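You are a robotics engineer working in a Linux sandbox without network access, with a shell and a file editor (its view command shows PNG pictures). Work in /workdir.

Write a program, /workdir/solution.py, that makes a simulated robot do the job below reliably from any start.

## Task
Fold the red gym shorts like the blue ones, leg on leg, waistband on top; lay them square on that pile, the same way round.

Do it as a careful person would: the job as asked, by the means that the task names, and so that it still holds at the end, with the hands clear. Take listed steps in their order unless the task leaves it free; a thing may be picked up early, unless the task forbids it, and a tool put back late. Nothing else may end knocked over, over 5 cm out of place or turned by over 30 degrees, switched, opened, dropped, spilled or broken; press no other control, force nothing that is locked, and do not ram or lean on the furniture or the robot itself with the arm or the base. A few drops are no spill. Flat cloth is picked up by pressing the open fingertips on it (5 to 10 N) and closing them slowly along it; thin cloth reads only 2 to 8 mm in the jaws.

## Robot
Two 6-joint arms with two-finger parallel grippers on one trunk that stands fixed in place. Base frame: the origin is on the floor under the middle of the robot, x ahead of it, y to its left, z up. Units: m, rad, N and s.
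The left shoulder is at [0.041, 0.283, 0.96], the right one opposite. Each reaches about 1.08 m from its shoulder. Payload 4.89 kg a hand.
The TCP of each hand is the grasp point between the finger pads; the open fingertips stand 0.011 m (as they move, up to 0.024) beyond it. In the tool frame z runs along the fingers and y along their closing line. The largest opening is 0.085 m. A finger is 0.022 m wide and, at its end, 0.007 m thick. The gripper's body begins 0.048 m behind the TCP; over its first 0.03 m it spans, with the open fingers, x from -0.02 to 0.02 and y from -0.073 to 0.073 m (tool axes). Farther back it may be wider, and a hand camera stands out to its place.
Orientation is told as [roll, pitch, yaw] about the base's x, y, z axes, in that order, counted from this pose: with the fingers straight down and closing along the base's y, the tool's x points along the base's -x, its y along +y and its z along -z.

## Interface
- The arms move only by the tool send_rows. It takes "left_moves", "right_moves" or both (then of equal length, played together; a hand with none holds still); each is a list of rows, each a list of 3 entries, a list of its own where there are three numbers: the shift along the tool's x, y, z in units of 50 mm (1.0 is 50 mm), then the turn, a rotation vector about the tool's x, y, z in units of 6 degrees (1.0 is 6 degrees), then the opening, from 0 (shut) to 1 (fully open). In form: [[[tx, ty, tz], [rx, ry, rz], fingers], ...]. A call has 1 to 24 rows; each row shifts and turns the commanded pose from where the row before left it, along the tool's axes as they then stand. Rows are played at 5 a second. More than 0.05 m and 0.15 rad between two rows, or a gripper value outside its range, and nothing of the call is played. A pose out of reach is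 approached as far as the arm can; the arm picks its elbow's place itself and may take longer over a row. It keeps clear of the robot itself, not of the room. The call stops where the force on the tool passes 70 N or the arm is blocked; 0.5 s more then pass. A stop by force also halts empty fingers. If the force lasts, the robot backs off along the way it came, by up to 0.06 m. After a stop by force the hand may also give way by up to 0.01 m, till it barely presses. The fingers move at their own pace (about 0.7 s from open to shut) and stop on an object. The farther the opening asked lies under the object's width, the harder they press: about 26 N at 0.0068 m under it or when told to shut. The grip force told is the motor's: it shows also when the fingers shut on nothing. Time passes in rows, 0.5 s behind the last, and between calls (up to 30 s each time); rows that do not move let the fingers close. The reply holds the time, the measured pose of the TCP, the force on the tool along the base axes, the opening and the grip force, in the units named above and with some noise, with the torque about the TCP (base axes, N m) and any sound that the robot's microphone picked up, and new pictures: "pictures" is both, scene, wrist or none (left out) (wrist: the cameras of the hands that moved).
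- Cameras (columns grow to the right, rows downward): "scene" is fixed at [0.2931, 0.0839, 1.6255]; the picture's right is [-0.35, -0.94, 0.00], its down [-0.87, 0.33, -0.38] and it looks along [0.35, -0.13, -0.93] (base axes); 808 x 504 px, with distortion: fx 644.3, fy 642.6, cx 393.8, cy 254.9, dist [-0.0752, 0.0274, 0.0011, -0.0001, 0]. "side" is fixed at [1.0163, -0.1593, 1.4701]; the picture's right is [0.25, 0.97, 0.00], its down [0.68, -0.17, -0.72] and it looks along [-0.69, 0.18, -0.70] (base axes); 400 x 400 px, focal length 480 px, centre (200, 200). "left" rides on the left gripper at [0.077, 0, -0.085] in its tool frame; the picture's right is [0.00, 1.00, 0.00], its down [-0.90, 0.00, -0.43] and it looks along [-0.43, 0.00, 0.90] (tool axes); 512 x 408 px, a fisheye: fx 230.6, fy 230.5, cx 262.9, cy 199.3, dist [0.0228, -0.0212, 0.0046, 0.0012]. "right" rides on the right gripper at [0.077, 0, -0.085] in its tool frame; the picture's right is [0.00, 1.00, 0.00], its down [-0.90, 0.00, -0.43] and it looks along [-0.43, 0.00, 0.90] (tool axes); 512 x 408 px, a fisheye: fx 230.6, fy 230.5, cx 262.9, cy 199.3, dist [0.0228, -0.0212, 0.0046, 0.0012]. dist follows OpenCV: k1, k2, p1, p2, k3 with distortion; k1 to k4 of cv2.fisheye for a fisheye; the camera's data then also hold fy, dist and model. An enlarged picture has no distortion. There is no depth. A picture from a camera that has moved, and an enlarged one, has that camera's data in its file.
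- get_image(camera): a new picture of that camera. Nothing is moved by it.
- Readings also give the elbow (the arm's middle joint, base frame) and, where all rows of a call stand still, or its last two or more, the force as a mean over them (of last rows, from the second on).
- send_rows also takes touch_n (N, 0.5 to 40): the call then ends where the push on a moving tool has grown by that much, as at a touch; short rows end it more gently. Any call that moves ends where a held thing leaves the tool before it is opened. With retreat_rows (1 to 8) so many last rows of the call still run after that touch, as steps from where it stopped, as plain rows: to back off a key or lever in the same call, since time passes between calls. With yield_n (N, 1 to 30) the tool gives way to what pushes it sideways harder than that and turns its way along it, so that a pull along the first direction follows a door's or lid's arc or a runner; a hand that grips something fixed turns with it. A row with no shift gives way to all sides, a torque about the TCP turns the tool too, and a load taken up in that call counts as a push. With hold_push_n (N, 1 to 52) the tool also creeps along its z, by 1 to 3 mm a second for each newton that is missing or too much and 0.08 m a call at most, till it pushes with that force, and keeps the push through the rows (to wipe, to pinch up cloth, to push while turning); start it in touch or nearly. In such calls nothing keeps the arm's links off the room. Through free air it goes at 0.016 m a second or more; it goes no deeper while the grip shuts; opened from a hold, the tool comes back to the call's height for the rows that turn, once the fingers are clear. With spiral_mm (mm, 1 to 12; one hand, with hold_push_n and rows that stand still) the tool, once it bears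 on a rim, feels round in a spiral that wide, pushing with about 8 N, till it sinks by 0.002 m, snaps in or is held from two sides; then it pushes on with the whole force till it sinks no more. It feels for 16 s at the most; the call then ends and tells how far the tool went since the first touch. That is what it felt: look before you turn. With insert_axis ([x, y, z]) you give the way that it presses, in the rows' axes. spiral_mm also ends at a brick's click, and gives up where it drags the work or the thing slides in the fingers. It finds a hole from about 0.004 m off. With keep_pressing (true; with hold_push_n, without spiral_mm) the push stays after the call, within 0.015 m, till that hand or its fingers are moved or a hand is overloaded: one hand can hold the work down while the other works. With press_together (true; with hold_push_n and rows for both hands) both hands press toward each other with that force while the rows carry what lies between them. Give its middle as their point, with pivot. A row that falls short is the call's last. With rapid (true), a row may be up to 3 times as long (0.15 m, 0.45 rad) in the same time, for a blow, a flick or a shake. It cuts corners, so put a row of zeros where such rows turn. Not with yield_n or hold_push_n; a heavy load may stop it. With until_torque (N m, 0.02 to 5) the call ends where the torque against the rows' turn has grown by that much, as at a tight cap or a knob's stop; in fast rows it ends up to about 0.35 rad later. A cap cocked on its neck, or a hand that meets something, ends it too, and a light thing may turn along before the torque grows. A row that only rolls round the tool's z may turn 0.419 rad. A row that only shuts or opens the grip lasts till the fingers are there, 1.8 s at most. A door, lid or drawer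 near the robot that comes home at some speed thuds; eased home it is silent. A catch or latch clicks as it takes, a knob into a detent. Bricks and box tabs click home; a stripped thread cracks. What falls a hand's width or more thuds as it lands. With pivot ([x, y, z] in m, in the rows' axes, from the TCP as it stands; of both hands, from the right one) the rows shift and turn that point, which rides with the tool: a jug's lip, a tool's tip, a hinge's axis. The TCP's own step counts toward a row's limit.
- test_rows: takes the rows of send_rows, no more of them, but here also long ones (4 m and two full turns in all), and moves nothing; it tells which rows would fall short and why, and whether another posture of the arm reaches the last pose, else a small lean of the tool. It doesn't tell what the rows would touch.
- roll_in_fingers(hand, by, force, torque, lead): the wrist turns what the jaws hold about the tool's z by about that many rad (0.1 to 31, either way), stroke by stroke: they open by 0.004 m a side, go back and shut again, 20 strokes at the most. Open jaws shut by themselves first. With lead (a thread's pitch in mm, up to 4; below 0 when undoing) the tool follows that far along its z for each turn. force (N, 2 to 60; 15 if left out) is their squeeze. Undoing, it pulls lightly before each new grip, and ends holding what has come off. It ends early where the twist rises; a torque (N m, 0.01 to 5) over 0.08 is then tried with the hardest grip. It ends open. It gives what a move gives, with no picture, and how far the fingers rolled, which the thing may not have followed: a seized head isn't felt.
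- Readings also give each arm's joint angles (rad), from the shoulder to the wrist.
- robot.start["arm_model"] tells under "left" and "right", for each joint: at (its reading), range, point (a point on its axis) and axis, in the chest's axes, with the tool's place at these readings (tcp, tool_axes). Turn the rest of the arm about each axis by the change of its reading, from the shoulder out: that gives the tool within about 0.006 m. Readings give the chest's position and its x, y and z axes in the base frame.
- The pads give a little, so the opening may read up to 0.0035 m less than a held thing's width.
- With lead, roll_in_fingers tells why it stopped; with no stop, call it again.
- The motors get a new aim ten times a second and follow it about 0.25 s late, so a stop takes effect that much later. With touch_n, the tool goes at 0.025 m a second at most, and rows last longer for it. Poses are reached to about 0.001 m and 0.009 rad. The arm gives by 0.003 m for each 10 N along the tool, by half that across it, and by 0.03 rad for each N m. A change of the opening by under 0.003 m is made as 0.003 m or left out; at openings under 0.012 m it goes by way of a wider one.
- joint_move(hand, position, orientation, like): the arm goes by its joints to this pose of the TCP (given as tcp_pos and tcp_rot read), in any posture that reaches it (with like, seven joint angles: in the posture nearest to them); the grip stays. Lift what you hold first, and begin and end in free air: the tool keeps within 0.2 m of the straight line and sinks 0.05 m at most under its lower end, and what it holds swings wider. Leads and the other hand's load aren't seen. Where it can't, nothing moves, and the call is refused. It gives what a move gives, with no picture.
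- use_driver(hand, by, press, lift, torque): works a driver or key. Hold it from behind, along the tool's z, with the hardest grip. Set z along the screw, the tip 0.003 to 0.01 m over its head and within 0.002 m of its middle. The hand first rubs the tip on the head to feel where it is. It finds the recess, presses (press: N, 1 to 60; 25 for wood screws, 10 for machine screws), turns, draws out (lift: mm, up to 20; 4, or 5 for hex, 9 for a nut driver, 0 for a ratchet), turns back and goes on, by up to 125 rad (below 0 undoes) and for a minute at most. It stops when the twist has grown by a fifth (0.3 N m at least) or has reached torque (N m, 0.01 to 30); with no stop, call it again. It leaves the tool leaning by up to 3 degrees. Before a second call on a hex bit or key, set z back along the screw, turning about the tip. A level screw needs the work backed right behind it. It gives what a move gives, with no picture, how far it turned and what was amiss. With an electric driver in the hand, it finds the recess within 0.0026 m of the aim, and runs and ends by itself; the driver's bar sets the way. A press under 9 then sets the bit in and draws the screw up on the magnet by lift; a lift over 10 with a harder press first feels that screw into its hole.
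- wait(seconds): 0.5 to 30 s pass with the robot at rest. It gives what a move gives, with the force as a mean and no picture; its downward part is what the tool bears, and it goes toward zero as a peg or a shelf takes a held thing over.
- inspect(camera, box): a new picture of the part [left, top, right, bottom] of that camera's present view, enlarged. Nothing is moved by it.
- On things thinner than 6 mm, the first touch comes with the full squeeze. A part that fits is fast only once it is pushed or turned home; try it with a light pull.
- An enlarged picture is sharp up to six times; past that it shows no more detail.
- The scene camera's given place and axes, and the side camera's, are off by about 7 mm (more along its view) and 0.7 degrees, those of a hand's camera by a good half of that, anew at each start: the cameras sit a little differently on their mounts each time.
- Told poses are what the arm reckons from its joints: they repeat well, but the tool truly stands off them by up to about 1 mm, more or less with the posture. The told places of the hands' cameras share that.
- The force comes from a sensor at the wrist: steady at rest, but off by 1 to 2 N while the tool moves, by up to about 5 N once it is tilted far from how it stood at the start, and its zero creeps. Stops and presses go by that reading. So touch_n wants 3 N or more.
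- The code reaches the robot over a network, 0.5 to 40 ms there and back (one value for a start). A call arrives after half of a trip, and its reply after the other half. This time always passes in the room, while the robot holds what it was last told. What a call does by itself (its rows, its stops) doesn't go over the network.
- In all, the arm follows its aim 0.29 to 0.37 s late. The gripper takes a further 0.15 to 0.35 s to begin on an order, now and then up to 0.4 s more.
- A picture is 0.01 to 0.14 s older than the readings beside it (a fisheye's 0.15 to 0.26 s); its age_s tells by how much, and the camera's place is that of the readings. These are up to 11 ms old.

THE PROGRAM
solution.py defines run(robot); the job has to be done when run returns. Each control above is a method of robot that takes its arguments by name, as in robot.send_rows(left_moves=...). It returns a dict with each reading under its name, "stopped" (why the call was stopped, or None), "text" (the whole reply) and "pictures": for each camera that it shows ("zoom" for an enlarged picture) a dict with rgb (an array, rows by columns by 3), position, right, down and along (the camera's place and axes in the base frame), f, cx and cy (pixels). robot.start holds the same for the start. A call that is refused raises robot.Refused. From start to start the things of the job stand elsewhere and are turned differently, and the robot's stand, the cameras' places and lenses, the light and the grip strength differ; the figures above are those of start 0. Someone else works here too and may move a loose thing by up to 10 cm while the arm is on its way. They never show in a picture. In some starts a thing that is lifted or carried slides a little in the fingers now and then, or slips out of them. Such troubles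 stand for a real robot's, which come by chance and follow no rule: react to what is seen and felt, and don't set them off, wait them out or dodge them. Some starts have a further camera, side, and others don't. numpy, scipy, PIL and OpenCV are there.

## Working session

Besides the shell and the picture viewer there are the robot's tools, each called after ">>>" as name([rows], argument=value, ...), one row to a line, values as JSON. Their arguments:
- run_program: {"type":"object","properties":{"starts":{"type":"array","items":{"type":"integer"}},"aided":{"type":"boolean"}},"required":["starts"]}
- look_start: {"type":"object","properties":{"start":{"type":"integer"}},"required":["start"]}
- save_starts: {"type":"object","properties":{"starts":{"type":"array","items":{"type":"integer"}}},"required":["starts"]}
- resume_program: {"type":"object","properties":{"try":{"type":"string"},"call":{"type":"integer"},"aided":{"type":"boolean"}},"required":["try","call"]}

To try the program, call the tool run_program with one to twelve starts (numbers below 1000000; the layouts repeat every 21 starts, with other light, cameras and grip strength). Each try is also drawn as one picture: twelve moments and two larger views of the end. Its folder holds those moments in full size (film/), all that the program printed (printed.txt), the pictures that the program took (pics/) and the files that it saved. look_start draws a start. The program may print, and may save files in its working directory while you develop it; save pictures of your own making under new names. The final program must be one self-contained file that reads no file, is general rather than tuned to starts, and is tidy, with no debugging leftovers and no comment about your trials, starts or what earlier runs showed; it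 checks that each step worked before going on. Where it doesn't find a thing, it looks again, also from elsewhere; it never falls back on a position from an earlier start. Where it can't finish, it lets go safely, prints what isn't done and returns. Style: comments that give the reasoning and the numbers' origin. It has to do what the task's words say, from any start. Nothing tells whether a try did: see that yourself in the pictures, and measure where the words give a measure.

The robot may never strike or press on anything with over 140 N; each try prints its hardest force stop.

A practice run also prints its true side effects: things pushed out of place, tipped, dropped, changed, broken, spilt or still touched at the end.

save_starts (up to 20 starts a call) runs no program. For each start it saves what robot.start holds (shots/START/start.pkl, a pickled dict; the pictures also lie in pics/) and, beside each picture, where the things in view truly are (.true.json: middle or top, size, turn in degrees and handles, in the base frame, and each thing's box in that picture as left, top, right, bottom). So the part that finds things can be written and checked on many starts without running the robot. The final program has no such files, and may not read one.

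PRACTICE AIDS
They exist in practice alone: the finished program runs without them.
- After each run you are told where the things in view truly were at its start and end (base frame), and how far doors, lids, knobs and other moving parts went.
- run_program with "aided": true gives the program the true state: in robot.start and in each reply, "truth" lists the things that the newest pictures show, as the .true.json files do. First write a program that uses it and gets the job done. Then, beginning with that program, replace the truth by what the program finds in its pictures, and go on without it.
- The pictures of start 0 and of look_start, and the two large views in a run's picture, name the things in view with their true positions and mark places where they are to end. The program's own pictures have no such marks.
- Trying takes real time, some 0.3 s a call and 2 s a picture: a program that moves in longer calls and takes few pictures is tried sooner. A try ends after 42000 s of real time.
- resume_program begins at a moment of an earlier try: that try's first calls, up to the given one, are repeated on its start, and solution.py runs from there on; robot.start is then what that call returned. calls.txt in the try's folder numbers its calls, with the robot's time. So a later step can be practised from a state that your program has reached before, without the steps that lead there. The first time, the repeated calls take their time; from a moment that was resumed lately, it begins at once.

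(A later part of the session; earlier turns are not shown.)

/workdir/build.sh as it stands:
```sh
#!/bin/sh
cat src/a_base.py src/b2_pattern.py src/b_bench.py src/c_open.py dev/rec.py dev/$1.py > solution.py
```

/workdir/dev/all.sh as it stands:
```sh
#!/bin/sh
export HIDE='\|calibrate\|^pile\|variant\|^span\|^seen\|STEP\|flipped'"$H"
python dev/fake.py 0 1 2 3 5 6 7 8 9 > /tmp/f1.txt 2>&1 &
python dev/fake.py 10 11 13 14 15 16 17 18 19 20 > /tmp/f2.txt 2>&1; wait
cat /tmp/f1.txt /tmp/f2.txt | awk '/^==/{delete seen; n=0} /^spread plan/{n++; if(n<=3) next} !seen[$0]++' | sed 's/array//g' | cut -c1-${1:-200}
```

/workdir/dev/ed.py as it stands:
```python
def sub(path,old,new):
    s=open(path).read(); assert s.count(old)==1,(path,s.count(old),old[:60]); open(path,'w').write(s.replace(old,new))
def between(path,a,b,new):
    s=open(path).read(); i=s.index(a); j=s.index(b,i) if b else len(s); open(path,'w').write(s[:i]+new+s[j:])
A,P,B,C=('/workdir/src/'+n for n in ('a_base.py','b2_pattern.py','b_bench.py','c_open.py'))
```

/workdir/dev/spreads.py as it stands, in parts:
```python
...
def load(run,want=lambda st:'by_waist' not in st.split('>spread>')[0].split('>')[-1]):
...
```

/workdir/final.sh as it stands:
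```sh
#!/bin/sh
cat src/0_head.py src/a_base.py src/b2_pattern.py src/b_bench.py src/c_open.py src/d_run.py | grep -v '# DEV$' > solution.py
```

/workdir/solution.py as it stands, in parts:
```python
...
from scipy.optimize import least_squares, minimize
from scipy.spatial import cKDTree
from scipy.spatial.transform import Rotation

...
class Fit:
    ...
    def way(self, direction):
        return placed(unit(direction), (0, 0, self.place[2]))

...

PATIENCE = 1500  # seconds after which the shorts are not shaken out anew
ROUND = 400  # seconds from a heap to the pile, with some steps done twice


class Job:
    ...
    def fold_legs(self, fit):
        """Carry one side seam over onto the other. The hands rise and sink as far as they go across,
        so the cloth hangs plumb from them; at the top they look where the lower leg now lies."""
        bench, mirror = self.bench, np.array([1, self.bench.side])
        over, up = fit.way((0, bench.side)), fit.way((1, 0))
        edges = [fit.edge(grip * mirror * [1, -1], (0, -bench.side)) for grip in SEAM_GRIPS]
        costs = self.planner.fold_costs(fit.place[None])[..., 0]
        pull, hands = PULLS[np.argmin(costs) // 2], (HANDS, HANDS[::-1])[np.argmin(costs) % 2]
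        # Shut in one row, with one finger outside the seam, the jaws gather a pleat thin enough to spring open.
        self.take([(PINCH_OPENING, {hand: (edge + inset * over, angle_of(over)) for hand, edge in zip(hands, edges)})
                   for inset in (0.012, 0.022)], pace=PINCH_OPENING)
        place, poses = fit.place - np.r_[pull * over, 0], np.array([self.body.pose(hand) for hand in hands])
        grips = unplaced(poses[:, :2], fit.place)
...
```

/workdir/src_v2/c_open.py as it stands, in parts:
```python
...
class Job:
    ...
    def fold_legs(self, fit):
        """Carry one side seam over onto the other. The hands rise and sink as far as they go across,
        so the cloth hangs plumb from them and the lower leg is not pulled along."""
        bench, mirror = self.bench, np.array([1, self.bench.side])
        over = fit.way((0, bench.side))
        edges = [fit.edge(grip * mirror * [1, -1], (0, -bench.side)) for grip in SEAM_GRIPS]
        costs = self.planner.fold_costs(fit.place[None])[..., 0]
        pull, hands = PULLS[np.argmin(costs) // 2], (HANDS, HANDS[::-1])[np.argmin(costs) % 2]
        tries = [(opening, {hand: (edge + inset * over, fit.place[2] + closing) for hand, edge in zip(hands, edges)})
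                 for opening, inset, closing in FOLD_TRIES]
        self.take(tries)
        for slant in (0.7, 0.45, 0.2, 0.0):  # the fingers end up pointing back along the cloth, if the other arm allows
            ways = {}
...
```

View /tmp/b.png

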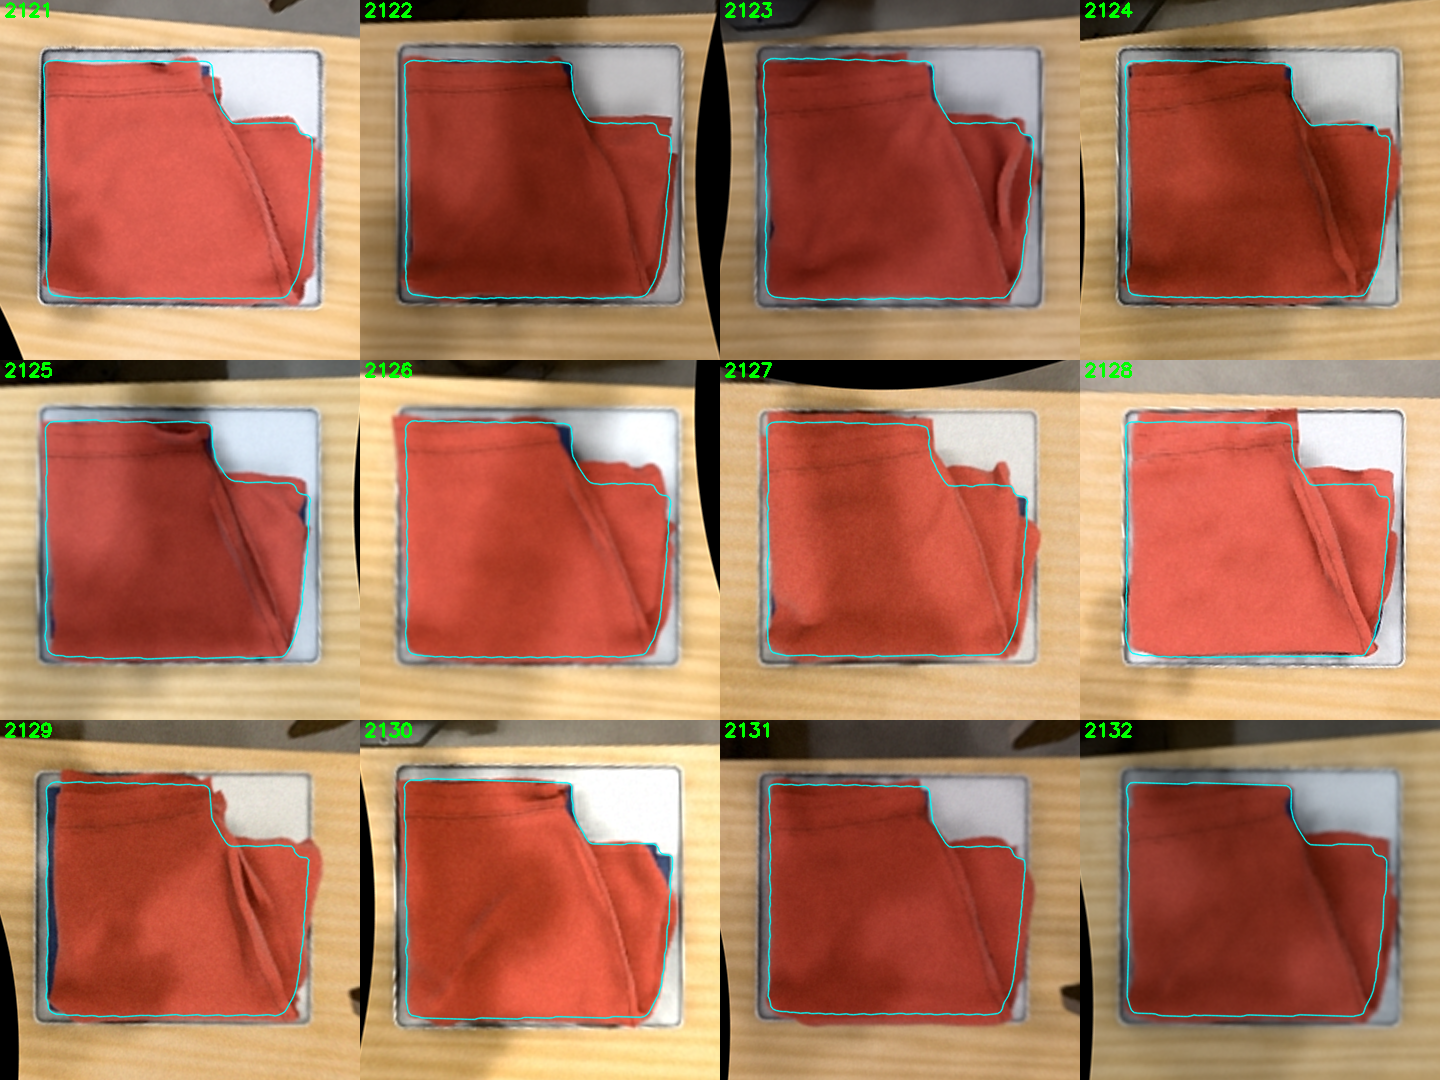

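View /tmp/c.png

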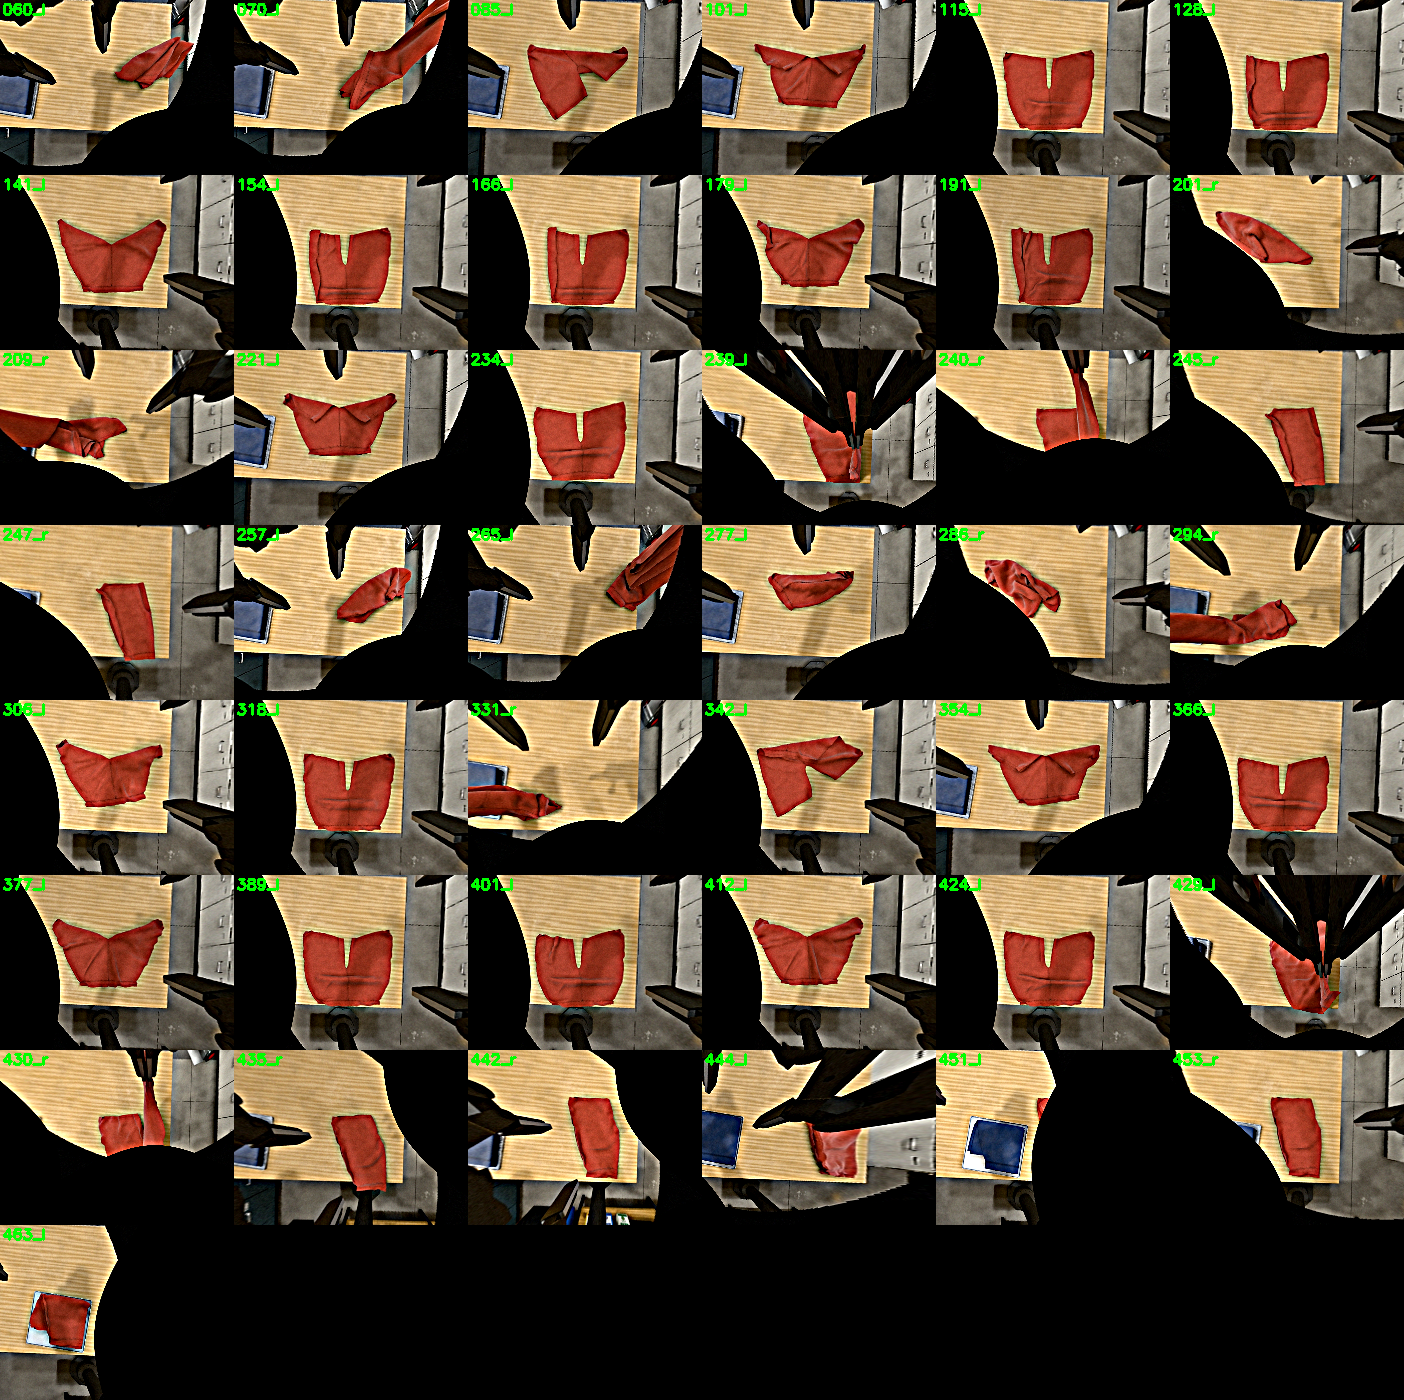

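View /tmp/a.png

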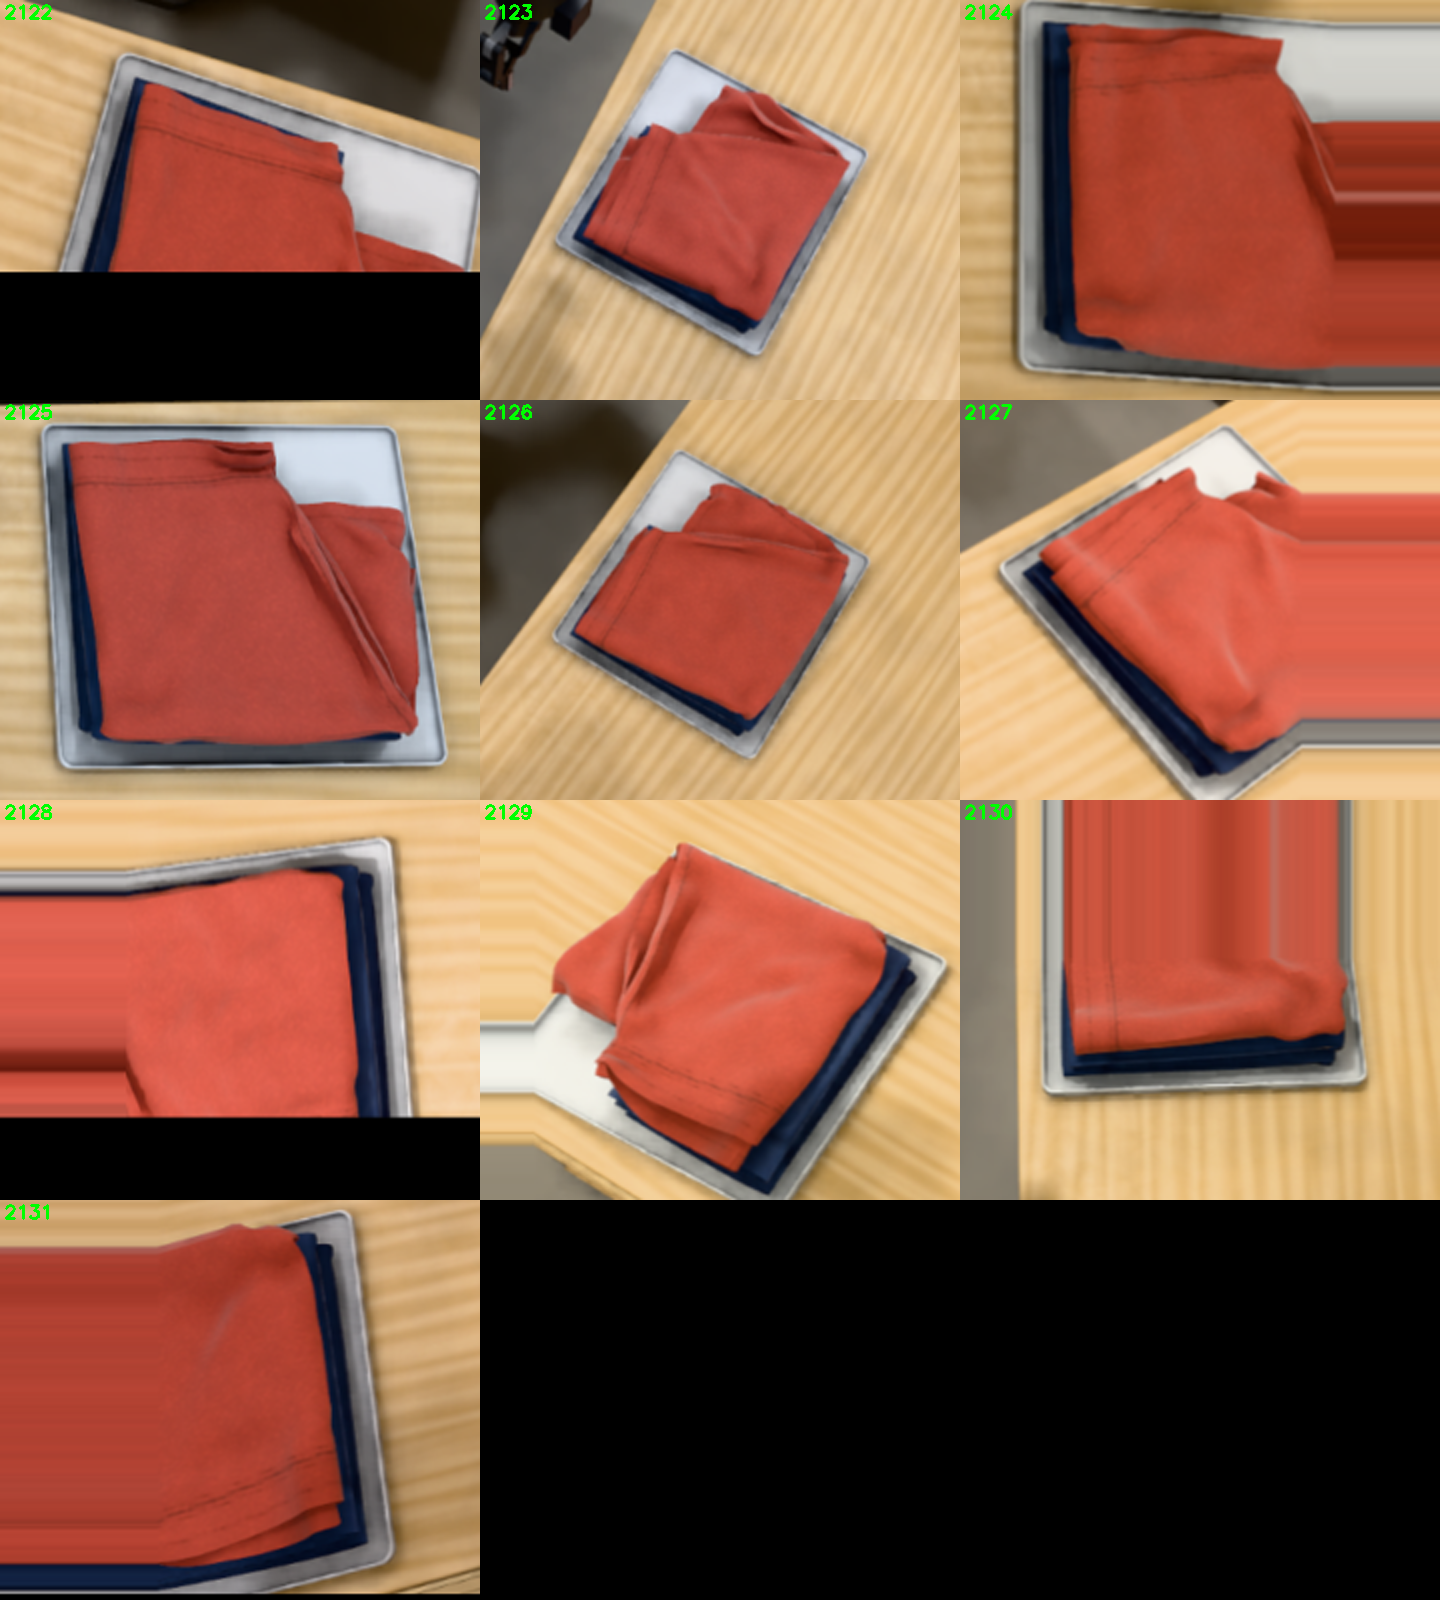

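```bash
cd /workdir; cmp solution.py final_v3.py && echo same; for d in runs/024_*; do echo -n "$d "; grep TRUE $d/log.txt | tail -1; done; python3 - <<'EOF'
import pickle,glob
f=sorted(glob.glob('/workdir/runs/024_start1020/my/[0-9]*.pkl'))[-1]
for t in pickle.load(open(f,'rb'))['truth']: print(t)
f=sorted(glob.glob('/workdir/runs/024_start1020/my/[0-9]*.pkl'))[0]
for t in pickle.load(open(f,'rb'))['truth']: print(t)
EOF
python3 - <<'EOF'
import cv2,glob,numpy as np
ims=[]
for s in range(2121,2133):
    im=cv2.imread(sorted(glob.glob(f'/workdir/runs/026_start{s}/film/*'))[-1]);b,g,r=im.astype(float).transpose(2,0,1)
    m=((r-2*g+b>0.3*r+3)&(r>1.5*b)).astype(np.uint8);n,l,st,c=cv2.connectedComponentsWithStats(m)
    if n<2: continue
    k=1+st[1:,4].argmax()
    if st[k,4]<3000: continue
    q=cv2.getRectSubPix(im,(240,200),tuple(c[k]));q=cv2.resize(q,None,fx=2,fy=2,interpolation=cv2.INTER_CUBIC);cv2.putText(q,str(s),(4,18),0,0.6,(0,255,0),2);ims.append(q)
ims+=[ims[0]*0]*(-len(ims)%3)
cv2.imwrite('/tmp/a.png',np.vstack([np.hstack(ims[i:i+3]) for i in range(0,len(ims),3)]))
EOF
```

```text
same
runs/024_start1020     TRUE [[0.559, 0.285, 0.789], [0.61, 0.315, 0.788], [0.507, 0.181, 0.821], [0.504, 0.18, 0.796]] [0.534, 0.005, 0.799] 0.29 0.826
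runs/024_start1021     TRUE [[0.54, 0.658, 0.796], [0.515, 0.626, 0.793], [0.444, 0.516, 0.789], [0.458, 0.545, 0.801]] [0.463, 0.359, 0.812] 0.31 0.83
runs/024_start1023     TRUE [[0.541, 0.555, 0.787], [0.547, 0.605, 0.788], [0.493, 0.467, 0.835], [0.465, 0.466, 0.795]] [0.505, 0.291, 0.795] 0.29 0.835
runs/024_start1024     TRUE [[0.54, 0.694, 0.802], [0.584, 0.706, 0.788], [0.481, 0.598, 0.807], [0.521, 0.565, 0.809]] [0.493, 0.416, 0.807] 0.29 0.841
runs/024_start1026     TRUE [[0.655, 0.649, 0.794], [0.681, 0.65, 0.788], [0.573, 0.523, 0.801], [0.607, 0.513, 0.792]] [0.575, 0.373, 0.789] 0.3 0.829
runs/024_start1027     TRUE [[1.105, 0.413, 0.788], [1.063, 0.483, 0.805], [0.948, 0.437, 0.824], [0.931, 0.456, 0.818]] [0.797, 0.367, 0.788] 0.3 0.843
runs/024_start1029     TRUE [[0.992, 0.579, 0.799], [1.023, 0.551, 0.789], [0.879, 0.541, 0.812], [0.863, 0.532, 0.801]] [0.762, 0.399, 0.803] 0.3 0.831
runs/024_start1030     TRUE [[0.556, 0.286, 0.794], [0.604, 0.311, 0.787], [0.525, 0.178, 0.831], [0.52, 0.178, 0.797]] [0.544, -0.002, 0.795] 0.3 0.833
runs/024_start1031     TRUE [[0.591, 0.895, 0.794], [0.572, 0.862, 0.787], [0.53, 0.802, 0.795], [0.495, 0.696, 0.796]] [0.525, 0.619, 0.807] 0.31 0.822
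runs/024_start1032     TRUE [[0.711, 0.559, 0.791], [0.664, 0.518, 0.792], [0.611, 0.435, 0.791], [0.604, 0.434, 0.818]] [0.575, 0.252, 0.799] 0.3 0.836
runs/024_start1038     TRUE [[0.596, 0.9, 0.798], [0.631, 0.92, 0.788], [0.538, 0.785, 0.829], [0.526, 0.783, 0.795]] [0.534, 0.621, 0.798] 0.3 0.837
runs/024_start1039     TRUE [[0.588, 0.729, 0.79], [0.633, 0.736, 0.79], [0.516, 0.62, 0.806], [0.539, 0.62, 0.798]] [0.512, 0.44, 0.795] 0.31 0.837
{'name': 'red gym shorts', 'centre': [0.655, 0.157, 0.798], 'corners': [[0.748, 0.309, 0.803], [0.554, 0.297, 0.79], [0.534, 0.005, 0.799], [0.779, 0.04, 0.801]], 'top_z': 0.826, 'own_corners': [[0.559, 0.285, 0.789], [0.61, 0.315, 0.788], [0.507, 0.181, 0.821], [0.504, 0.18, 0.796]], 'lies_open': 0.29, 'neck': [0.534, 0.005, 0.799]}
{'name': 'folded blue shorts', 'centre': [0.64, 0.171, 0.778], 'size': [0.317, 0.278, 0.016], 'yaw': 97.0, 'tilt': 0, 'foot_top_z': [0.77, 0.786]}
{'name': 'folded blue shorts', 'centre': [0.65, 0.176, 0.762], 'size': [0.317, 0.278, 0.016], 'yaw': 96.0, 'tilt': 0, 'foot_top_z': [0.751, 0.772]}
{'name': 'linen tray', 'centre': [0.638, 0.168, 0.756], 'size': [0.35, 0.32, 0.012], 'yaw': 97.0, 'tilt': 0, 'foot_top_z': [0.75, 0.762]}
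{'name': 'red gym shorts', 'centre': [0.798, -0.404, 0.782], 'corners': [[0.908, -0.461, 0.787], [0.831, -0.273, 0.752], [0.675, -0.358, 0.758], [0.767, -0.528, 0.755]], 'top_z': 0.863, 'own_corners': [[0.842, -0.411, 0.751], [0.828, -0.288, 0.752], [0.723, -0.289, 0.756], [0.701, -0.418, 0.752]], 'lies_open': 0.18, 'neck': [0.768, -0.33, 0.751]}
```

View /tmp/a.png

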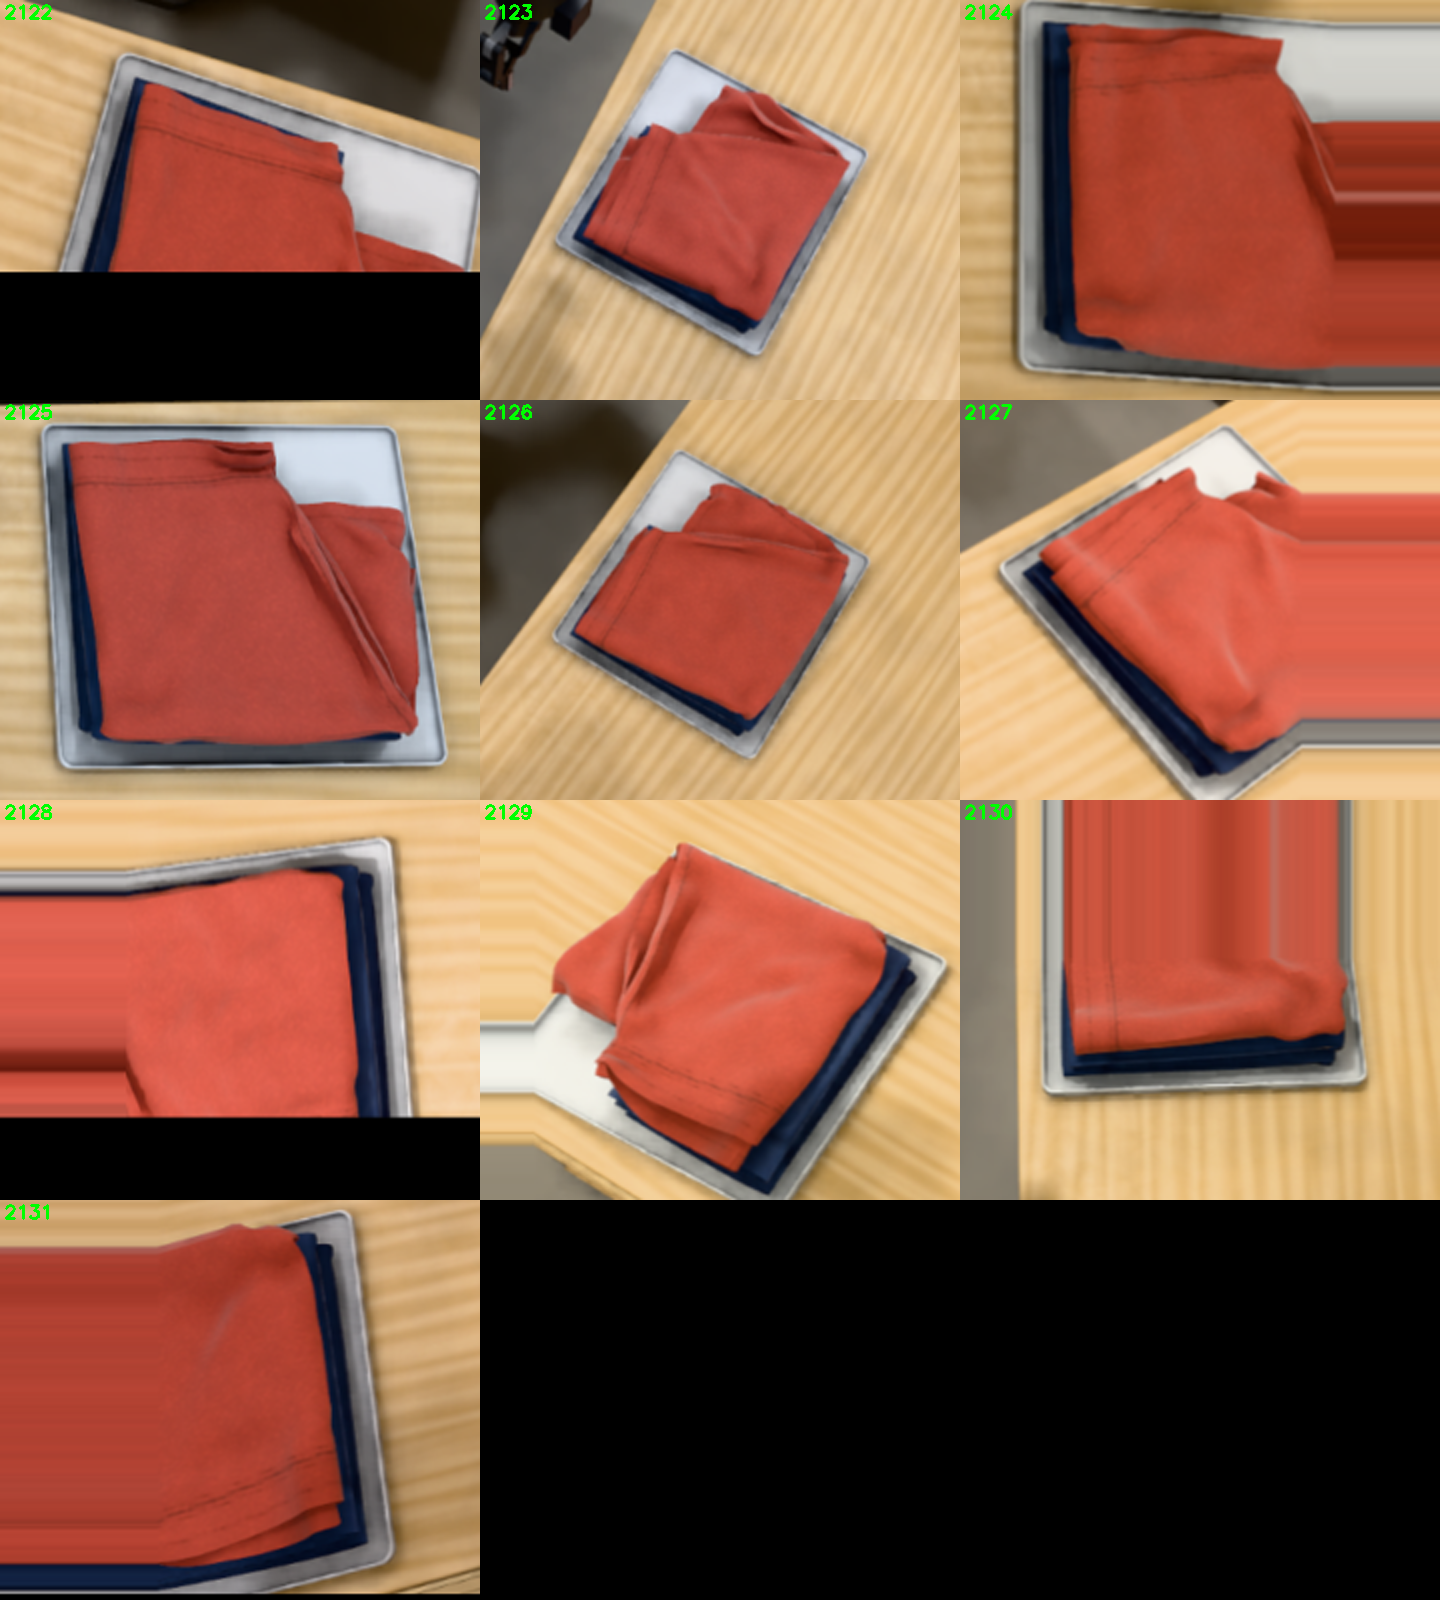

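```bash
cd /workdir && python3 - <<'EOF'
exec(open('/workdir/dev/ed.py').read())
sub(C,'''PATIENCE = 1500  # seconds after which the shorts are not shaken out anew
ROUND = 400  # seconds from a heap to the pile, with some steps done twice
''','''ROUND = 400  # seconds from a heap to the pile, with some steps done twice
PATIENCE = 5 * ROUND  # after that long the shorts are not shaken out anew
''')
EOF
./final.sh; python3 - <<'EOF'
import ast,collections,re
s=open('/workdir/solution.py').read();t=ast.parse(s)
loads=collections.Counter([n.id for n in ast.walk(t) if isinstance(n,ast.Name) and isinstance(n.ctx,ast.Load)]+[n.attr for n in ast.walk(t) if isinstance(n,ast.Attribute) and isinstance(n.ctx,ast.Load)])
defs=[n.name for n in ast.walk(t) if isinstance(n,(ast.FunctionDef,ast.ClassDef))]+[n.id for n in ast.walk(t) if isinstance(n,ast.Name) and isinstance(n.ctx,ast.Store)]+[n.attr for n in ast.walk(t) if isinstance(n,ast.Attribute) and isinstance(n.ctx,ast.Store)]+[a.asname or a.name for n in ast.walk(t) if isinstance(n,(ast.Import,ast.ImportFrom)) for a in n.names]
print('unused',{d for d in defs if not loads[d]})
for f in ast.walk(t):
    if isinstance(f,ast.FunctionDef):
        L={n.id for n in ast.walk(f) if isinstance(n,ast.Name) and isinstance(n.ctx,ast.Load)}
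        U={n.id for n in ast.walk(f) if isinstance(n,ast.Name) and isinstance(n.ctx,ast.Store)}|{a.arg for a in f.args.args}
        if U-L-{'_'}: print(f.name,U-L)
print([l.strip() for l in s.split('\n') if 'print(' in l or 'open(' in l or 'truth' in l])
EOF
sed -n '/---- holding and carrying/,/def carry/p' solution.py; grep -n -i "trial\|earlier\|\bstarts\b.*#\|#.*\bstarts\?\b\|#.*\bruns\b" solution.py
```

```text
unused {'cKDTree', '__init__', '_'}
fold_legs {'up'}
['print(f"Going back a step: {setback}.")', 'return self.go_on_from_open(fit)', 'def go_on_from_open(self, fit):', 'print(f"The shorts lie folded on the pile, each edge within {1000 * np.abs(beyond).max():.0f} mm of the pile\'s.")', 'print(f"While tidying up: {trouble}.")', 'print("Not done: the tray is not back where it stood.")', 'print("Not done: the shorts have shifted on the pile.")', 'print(f"Not done: the red shorts do not lie folded on the pile, as {trouble}.")']
    # ---- holding and carrying

    def take(self, tries, turn=None, **manner):
        """Pinch the cloth. Each try is an opening and, for each hand, a point and a closing angle;
        only hands that have missed so far make the next try."""
        for opening, grips in tries:
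            grips = {hand: grip for hand, grip in grips.items() if not self.body.holds(hand)}
            points, closing = ({hand: grip[k] for hand, grip in grips.items()} for k in (0, 1))
            if all(map(self.pinchable, points.values())):
                if self.bench.pinch(self.bench.stance(points, closing, turn), opening, **manner):
                    return
        holding = [hand for hand in tries[0][1] if self.body.holds(hand)]
        if holding:
            self.bench.let_go(holding)
        raise Setback("the fingers did not get hold of the cloth")

    def pinchable(self, points):
        """Whether both fingertips would stand on the table or on the pile, and not astride the tray's rim."""
        return (self.bench.on_table(points) > 0.012) & (np.abs(self.bench.off_tray(points) + 0.01) > 0.035)

    def corner_tries(self, corners):
        """Closing along each corner's bisector, then wider, then wider and across it."""
        inward = {hand: self.cloth.inward(corner) for hand, corner in corners.items()}
        return [(opening, {hand: (corner + (opening / 2 + 0.012) * inward[hand], angle_of(inward[hand]) + turn)
                           for hand, corner in corners.items()})
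                for opening, turn in ((PINCH_OPENING, 0.0), (0.06, 0.0), (0.06, np.pi / 2))]

    def carry(self, *stops, **options):
464:BAND = 0.04  # the waistband's stitch line runs this far from the edge, a hem's only 0.025 m
1341:        down = left_of(band)  # the outline runs anticlockwise
1475:        # Hanging legs draw inward a little; a fold that runs 8 mm askew swings them out again.
```

```bash
cd /workdir && python3 - <<'EOF'
exec(open('/workdir/dev/ed.py').read())
sub(A,'from scipy.spatial import cKDTree\n','')
sub(C,'over, up = fit.way((0, bench.side)), fit.way((1, 0))','over = fit.way((0, bench.side))')
EOF
grep -n cKDTree dev/fake.py | head -2; ./build.sh e7; timeout 560 dev/all.sh 160 > /tmp/dry.txt; grep -c "^==" /tmp/dry.txt; grep -c "lie folded" /tmp/dry.txt; grep "CRASH\|FAILED\|Traceback\|Going\|CLASH\|Error" /tmp/dry.txt; ./final.sh; python3 -c "import solution"; diff final_v3.py solution.py; cp solution.py final_v4.py
```

```text
19
19
Going back a step: the fingers did not get hold of the cloth.
20d19
< from scipy.spatial import cKDTree
1089d1087
< PATIENCE = 1500  # seconds after which the shorts are not shaken out anew
1090a1089
> PATIENCE = 5 * ROUND  # after that long the shorts are not shaken out anew
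1357c1356
<         over, up = fit.way((0, bench.side)), fit.way((1, 0))
---
>         over = fit.way((0, bench.side))
```

>>> run_program(starts=[2133,2134,2135,2136,2137,2138,2139,2140,2141,2144,2145,2149])

```text
start 2133: the simulator could not run this start; take another

start 2134: the program ran to its end; ended at 417 s after 167 calls; force stops 0; side effects: none; picture: runs/027_start2134/film.png
truly, at the start (base frame, m): red gym shorts middle [0.657, -0.016, 0.782], its own corners (two of the hem, then the upper outer ends) [[0.7, -0.014, 0.751], [0.66, 0.103, 0.751], [0.557, 0.079, 0.756], [0.565, -0.051, 0.752]], the middle of its top edge [0.611, 0.049, 0.751], 19% lying open; folded blue shorts middle [0.586, 0.51, 0.778], turned 93.0 degrees; folded blue shorts middle [0.595, 0.512, 0.762], turned 92.0 degrees; linen tray middle [0.583, 0.507, 0.756], turned 93.0 degrees
truly, at the end (base frame, m): red gym shorts middle [0.599, 0.5, 0.798], its own corners (two of the hem, then the upper outer ends) [[0.512, 0.651, 0.791], [0.54, 0.665, 0.788], [0.456, 0.543, 0.808], [0.449, 0.533, 0.796]], the middle of its top edge [0.455, 0.366, 0.798], 31% lying open; folded blue shorts middle [0.586, 0.521, 0.778], turned 94.0 degrees
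Going back a step: the upper leg does not lie smooth.
The shorts lie folded on the pile, each edge within 3 mm of the pile's.

start 2135: the simulator could not run this start; take another

start 2136: the program ran to its end; ended at 268 s after 108 calls; force stops 0; side effects: none; picture: runs/027_start2136/film.png
truly, at the start (base frame, m): red gym shorts middle [0.725, -0.165, 0.782], its own corners (two of the hem, then the upper outer ends) [[0.769, -0.165, 0.751], [0.738, -0.045, 0.751], [0.633, -0.062, 0.756], [0.632, -0.193, 0.752]], the middle of its top edge [0.684, -0.096, 0.751], 19% lying open; folded blue shorts middle [0.606, 0.466, 0.778], turned 101.0 degrees; folded blue shorts middle [0.614, 0.468, 0.762], turned 99.0 degrees
truly, at the end (base frame, m): red gym shorts middle [0.618, 0.462, 0.797], its own corners (two of the hem, then the upper outer ends) [[0.51, 0.604, 0.797], [0.544, 0.611, 0.787], [0.487, 0.485, 0.834], [0.466, 0.485, 0.798]], the middle of its top edge [0.485, 0.314, 0.796], 30% lying open
The shorts lie folded on the pile, each edge within 9 mm of the pile's.

start 2137: the simulator could not run this start; take another

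start 2138: the program ran to its end; ended at 378 s after 147 calls; force stops 0; side effects: none; picture: runs/027_start2138/film.png
truly, at the start (base frame, m): red gym shorts middle [0.68, -0.416, 0.782], its own corners (two of the hem, then the upper outer ends) [[0.723, -0.423, 0.751], [0.711, -0.3, 0.752], [0.606, -0.3, 0.756], [0.583, -0.428, 0.752]], the middle of its top edge [0.651, -0.341, 0.751], 19% lying open; folded blue shorts middle [0.625, 0.213, 0.778], turned 101.0 degrees; folded blue shorts middle [0.633, 0.215, 0.762], turned 99.0 degrees; linen tray middle [0.623, 0.209, 0.756], turned 100.0 degrees
truly, at the end (base frame, m): red gym shorts middle [0.642, 0.208, 0.796], its own corners (two of the hem, then the upper outer ends) [[0.526, 0.353, 0.785], [0.554, 0.347, 0.788], [0.508, 0.221, 0.83], [0.486, 0.246, 0.791]], the middle of its top edge [0.509, 0.06, 0.788], 31% lying open
Going back a step: the cloth slipped out of the fingers.
Going back a step: the cloth slipped out of the fingers.
The shorts lie folded on the pile, each edge within 8 mm of the pile's.

start 2139: the program ran to its end; ended at 325 s after 132 calls; force stops 0; side effects: none; picture: runs/027_start2139/film.png
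truly, at the start (base frame, m): red gym shorts middle [0.737, 0.043, 0.782], its own corners (two of the hem, then the upper outer ends) [[0.772, 0.017, 0.751], [0.818, 0.132, 0.751], [0.724, 0.181, 0.756], [0.645, 0.076, 0.752]], the middle of its top edge [0.745, 0.123, 0.751], 19% lying open
truly, at the end (base frame, m): red gym shorts middle [0.72, 0.493, 0.799], its own corners (two of the hem, then the upper outer ends) [[0.647, 0.641, 0.799], [0.685, 0.624, 0.788], [0.574, 0.542, 0.827], [0.581, 0.532, 0.792]], the middle of its top edge [0.559, 0.366, 0.794], 29% lying open
The shorts lie folded on the pile, each edge within 10 mm of the pile's.

start 2140: the simulator could not run this start; take another

start 2141: the simulator could not run this start; take another

start 2144: the simulator could not run this start; take another

start 2145: the simulator could not run this start; take another

start 2149: the program ran to its end; ended at 382 s after 157 calls; force stops 0; side effects: none; picture: runs/027_start2149/film.png
truly, at the start (base frame, m): red gym shorts middle [0.818, 0.172, 0.782], its own corners (two of the hem, then the upper outer ends) [[0.777, 0.184, 0.751], [0.773, 0.06, 0.751], [0.878, 0.047, 0.756], [0.916, 0.172, 0.752]], the middle of its top edge [0.839, 0.094, 0.751], 18% lying open
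truly, at the end (base frame, m): red gym shorts middle [0.933, -0.358, 0.798], its own corners (two of the hem, then the upper outer ends) [[1.051, -0.466, 0.791], [1.019, -0.507, 0.788], [1.079, -0.383, 0.805], [1.055, -0.358, 0.8]], the middle of its top edge [1.054, -0.204, 0.8], 32% lying open
The shorts lie folded on the pile, each edge within 10 mm of the pile's.
```

```bash
cd /workdir; cmp solution.py final_v4.py && echo same; for d in runs/027_*; do echo "$d: $(ls $d | tr '\n' ' ') pics=$(ls $d/pics 2>/dev/null | grep -c png) last=$(ls -t --time-style=+%H:%M -l $d/pics 2>/dev/null | sed -n 2p | awk '{print $6,$7}') calls=$(tail -1 $d/calls.txt 2>/dev/null)"; done; df -h /workdir /tmp | cat; free -g; python3 dev/tops.py 27 2134 2136 2138 2139 2149 | grep beyond
```

```text
same
runs/027_start2133: pics printed.txt solution.py  pics=35 last=00:00 000_left.json calls=
runs/027_start2134: calls.txt film film.png pics printed.txt solution.py  pics=39 last=00:00 000_left.json calls=167 416.5 s send_rows
runs/027_start2135: pics printed.txt solution.py  pics=33 last=00:00 000_left.json calls=
runs/027_start2136: calls.txt film film.png pics printed.txt solution.py  pics=30 last=00:00 000_left.json calls=108 268.0 s send_rows
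runs/027_start2137: pics printed.txt solution.py  pics=33 last=00:00 000_left.json calls=
runs/027_start2138: calls.txt film film.png pics printed.txt solution.py  pics=33 last=00:00 000_left.json calls=147 377.5 s send_rows
runs/027_start2139: calls.txt film film.png pics printed.txt solution.py  pics=33 last=00:00 000_left.json calls=132 325.2 s send_rows
runs/027_start2140: pics printed.txt solution.py  pics=34 last=00:00 000_left.json calls=
runs/027_start2141: pics printed.txt solution.py  pics=35 last=00:00 000_left.json calls=
runs/027_start2144: pics printed.txt solution.py  pics=37 last=00:00 000_left.json calls=
runs/027_start2145: pics printed.txt solution.py  pics=35 last=00:00 000_left.json calls=
runs/027_start2149: calls.txt film film.png pics printed.txt solution.py  pics=33 last=00:00 000_left.json calls=157 382.5 s send_rows
Filesystem      Size  Used Avail Use% Mounted on
/dev/vda        252G  6.4G   75G   8% /
/dev/vda        252G  6.4G   75G   8% /
               total        used        free      shared  buff/cache   available
Mem:               3           0           3           0           0           3
Swap:              0           0           0
2134 s/191_left.png s/203_left.png 2 beyond fold,y-,waist,y+ [4. 6. 4. 6.] max out 8, max in 7
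2136 s/122_left.png s/135_left.png 2 beyond fold,y-,waist,y+ [ 5.  8. 12. -5.] max out 14, max in 8
2138 s/161_left.png s/172_left.png 2 beyond fold,y-,waist,y+ [ 6.  0. 12.  0.] max out 13, max in 7
2139 s/142_left.png s/155_left.png 3 beyond fold,y-,waist,y+ [ 7. -1. 12.  1.] max out 13, max in 9
2149 /169_right.png /183_right.png 3 beyond fold,y-,waist,y+ [ 4.  9. 10. 14.] max out 22, max in 10
```

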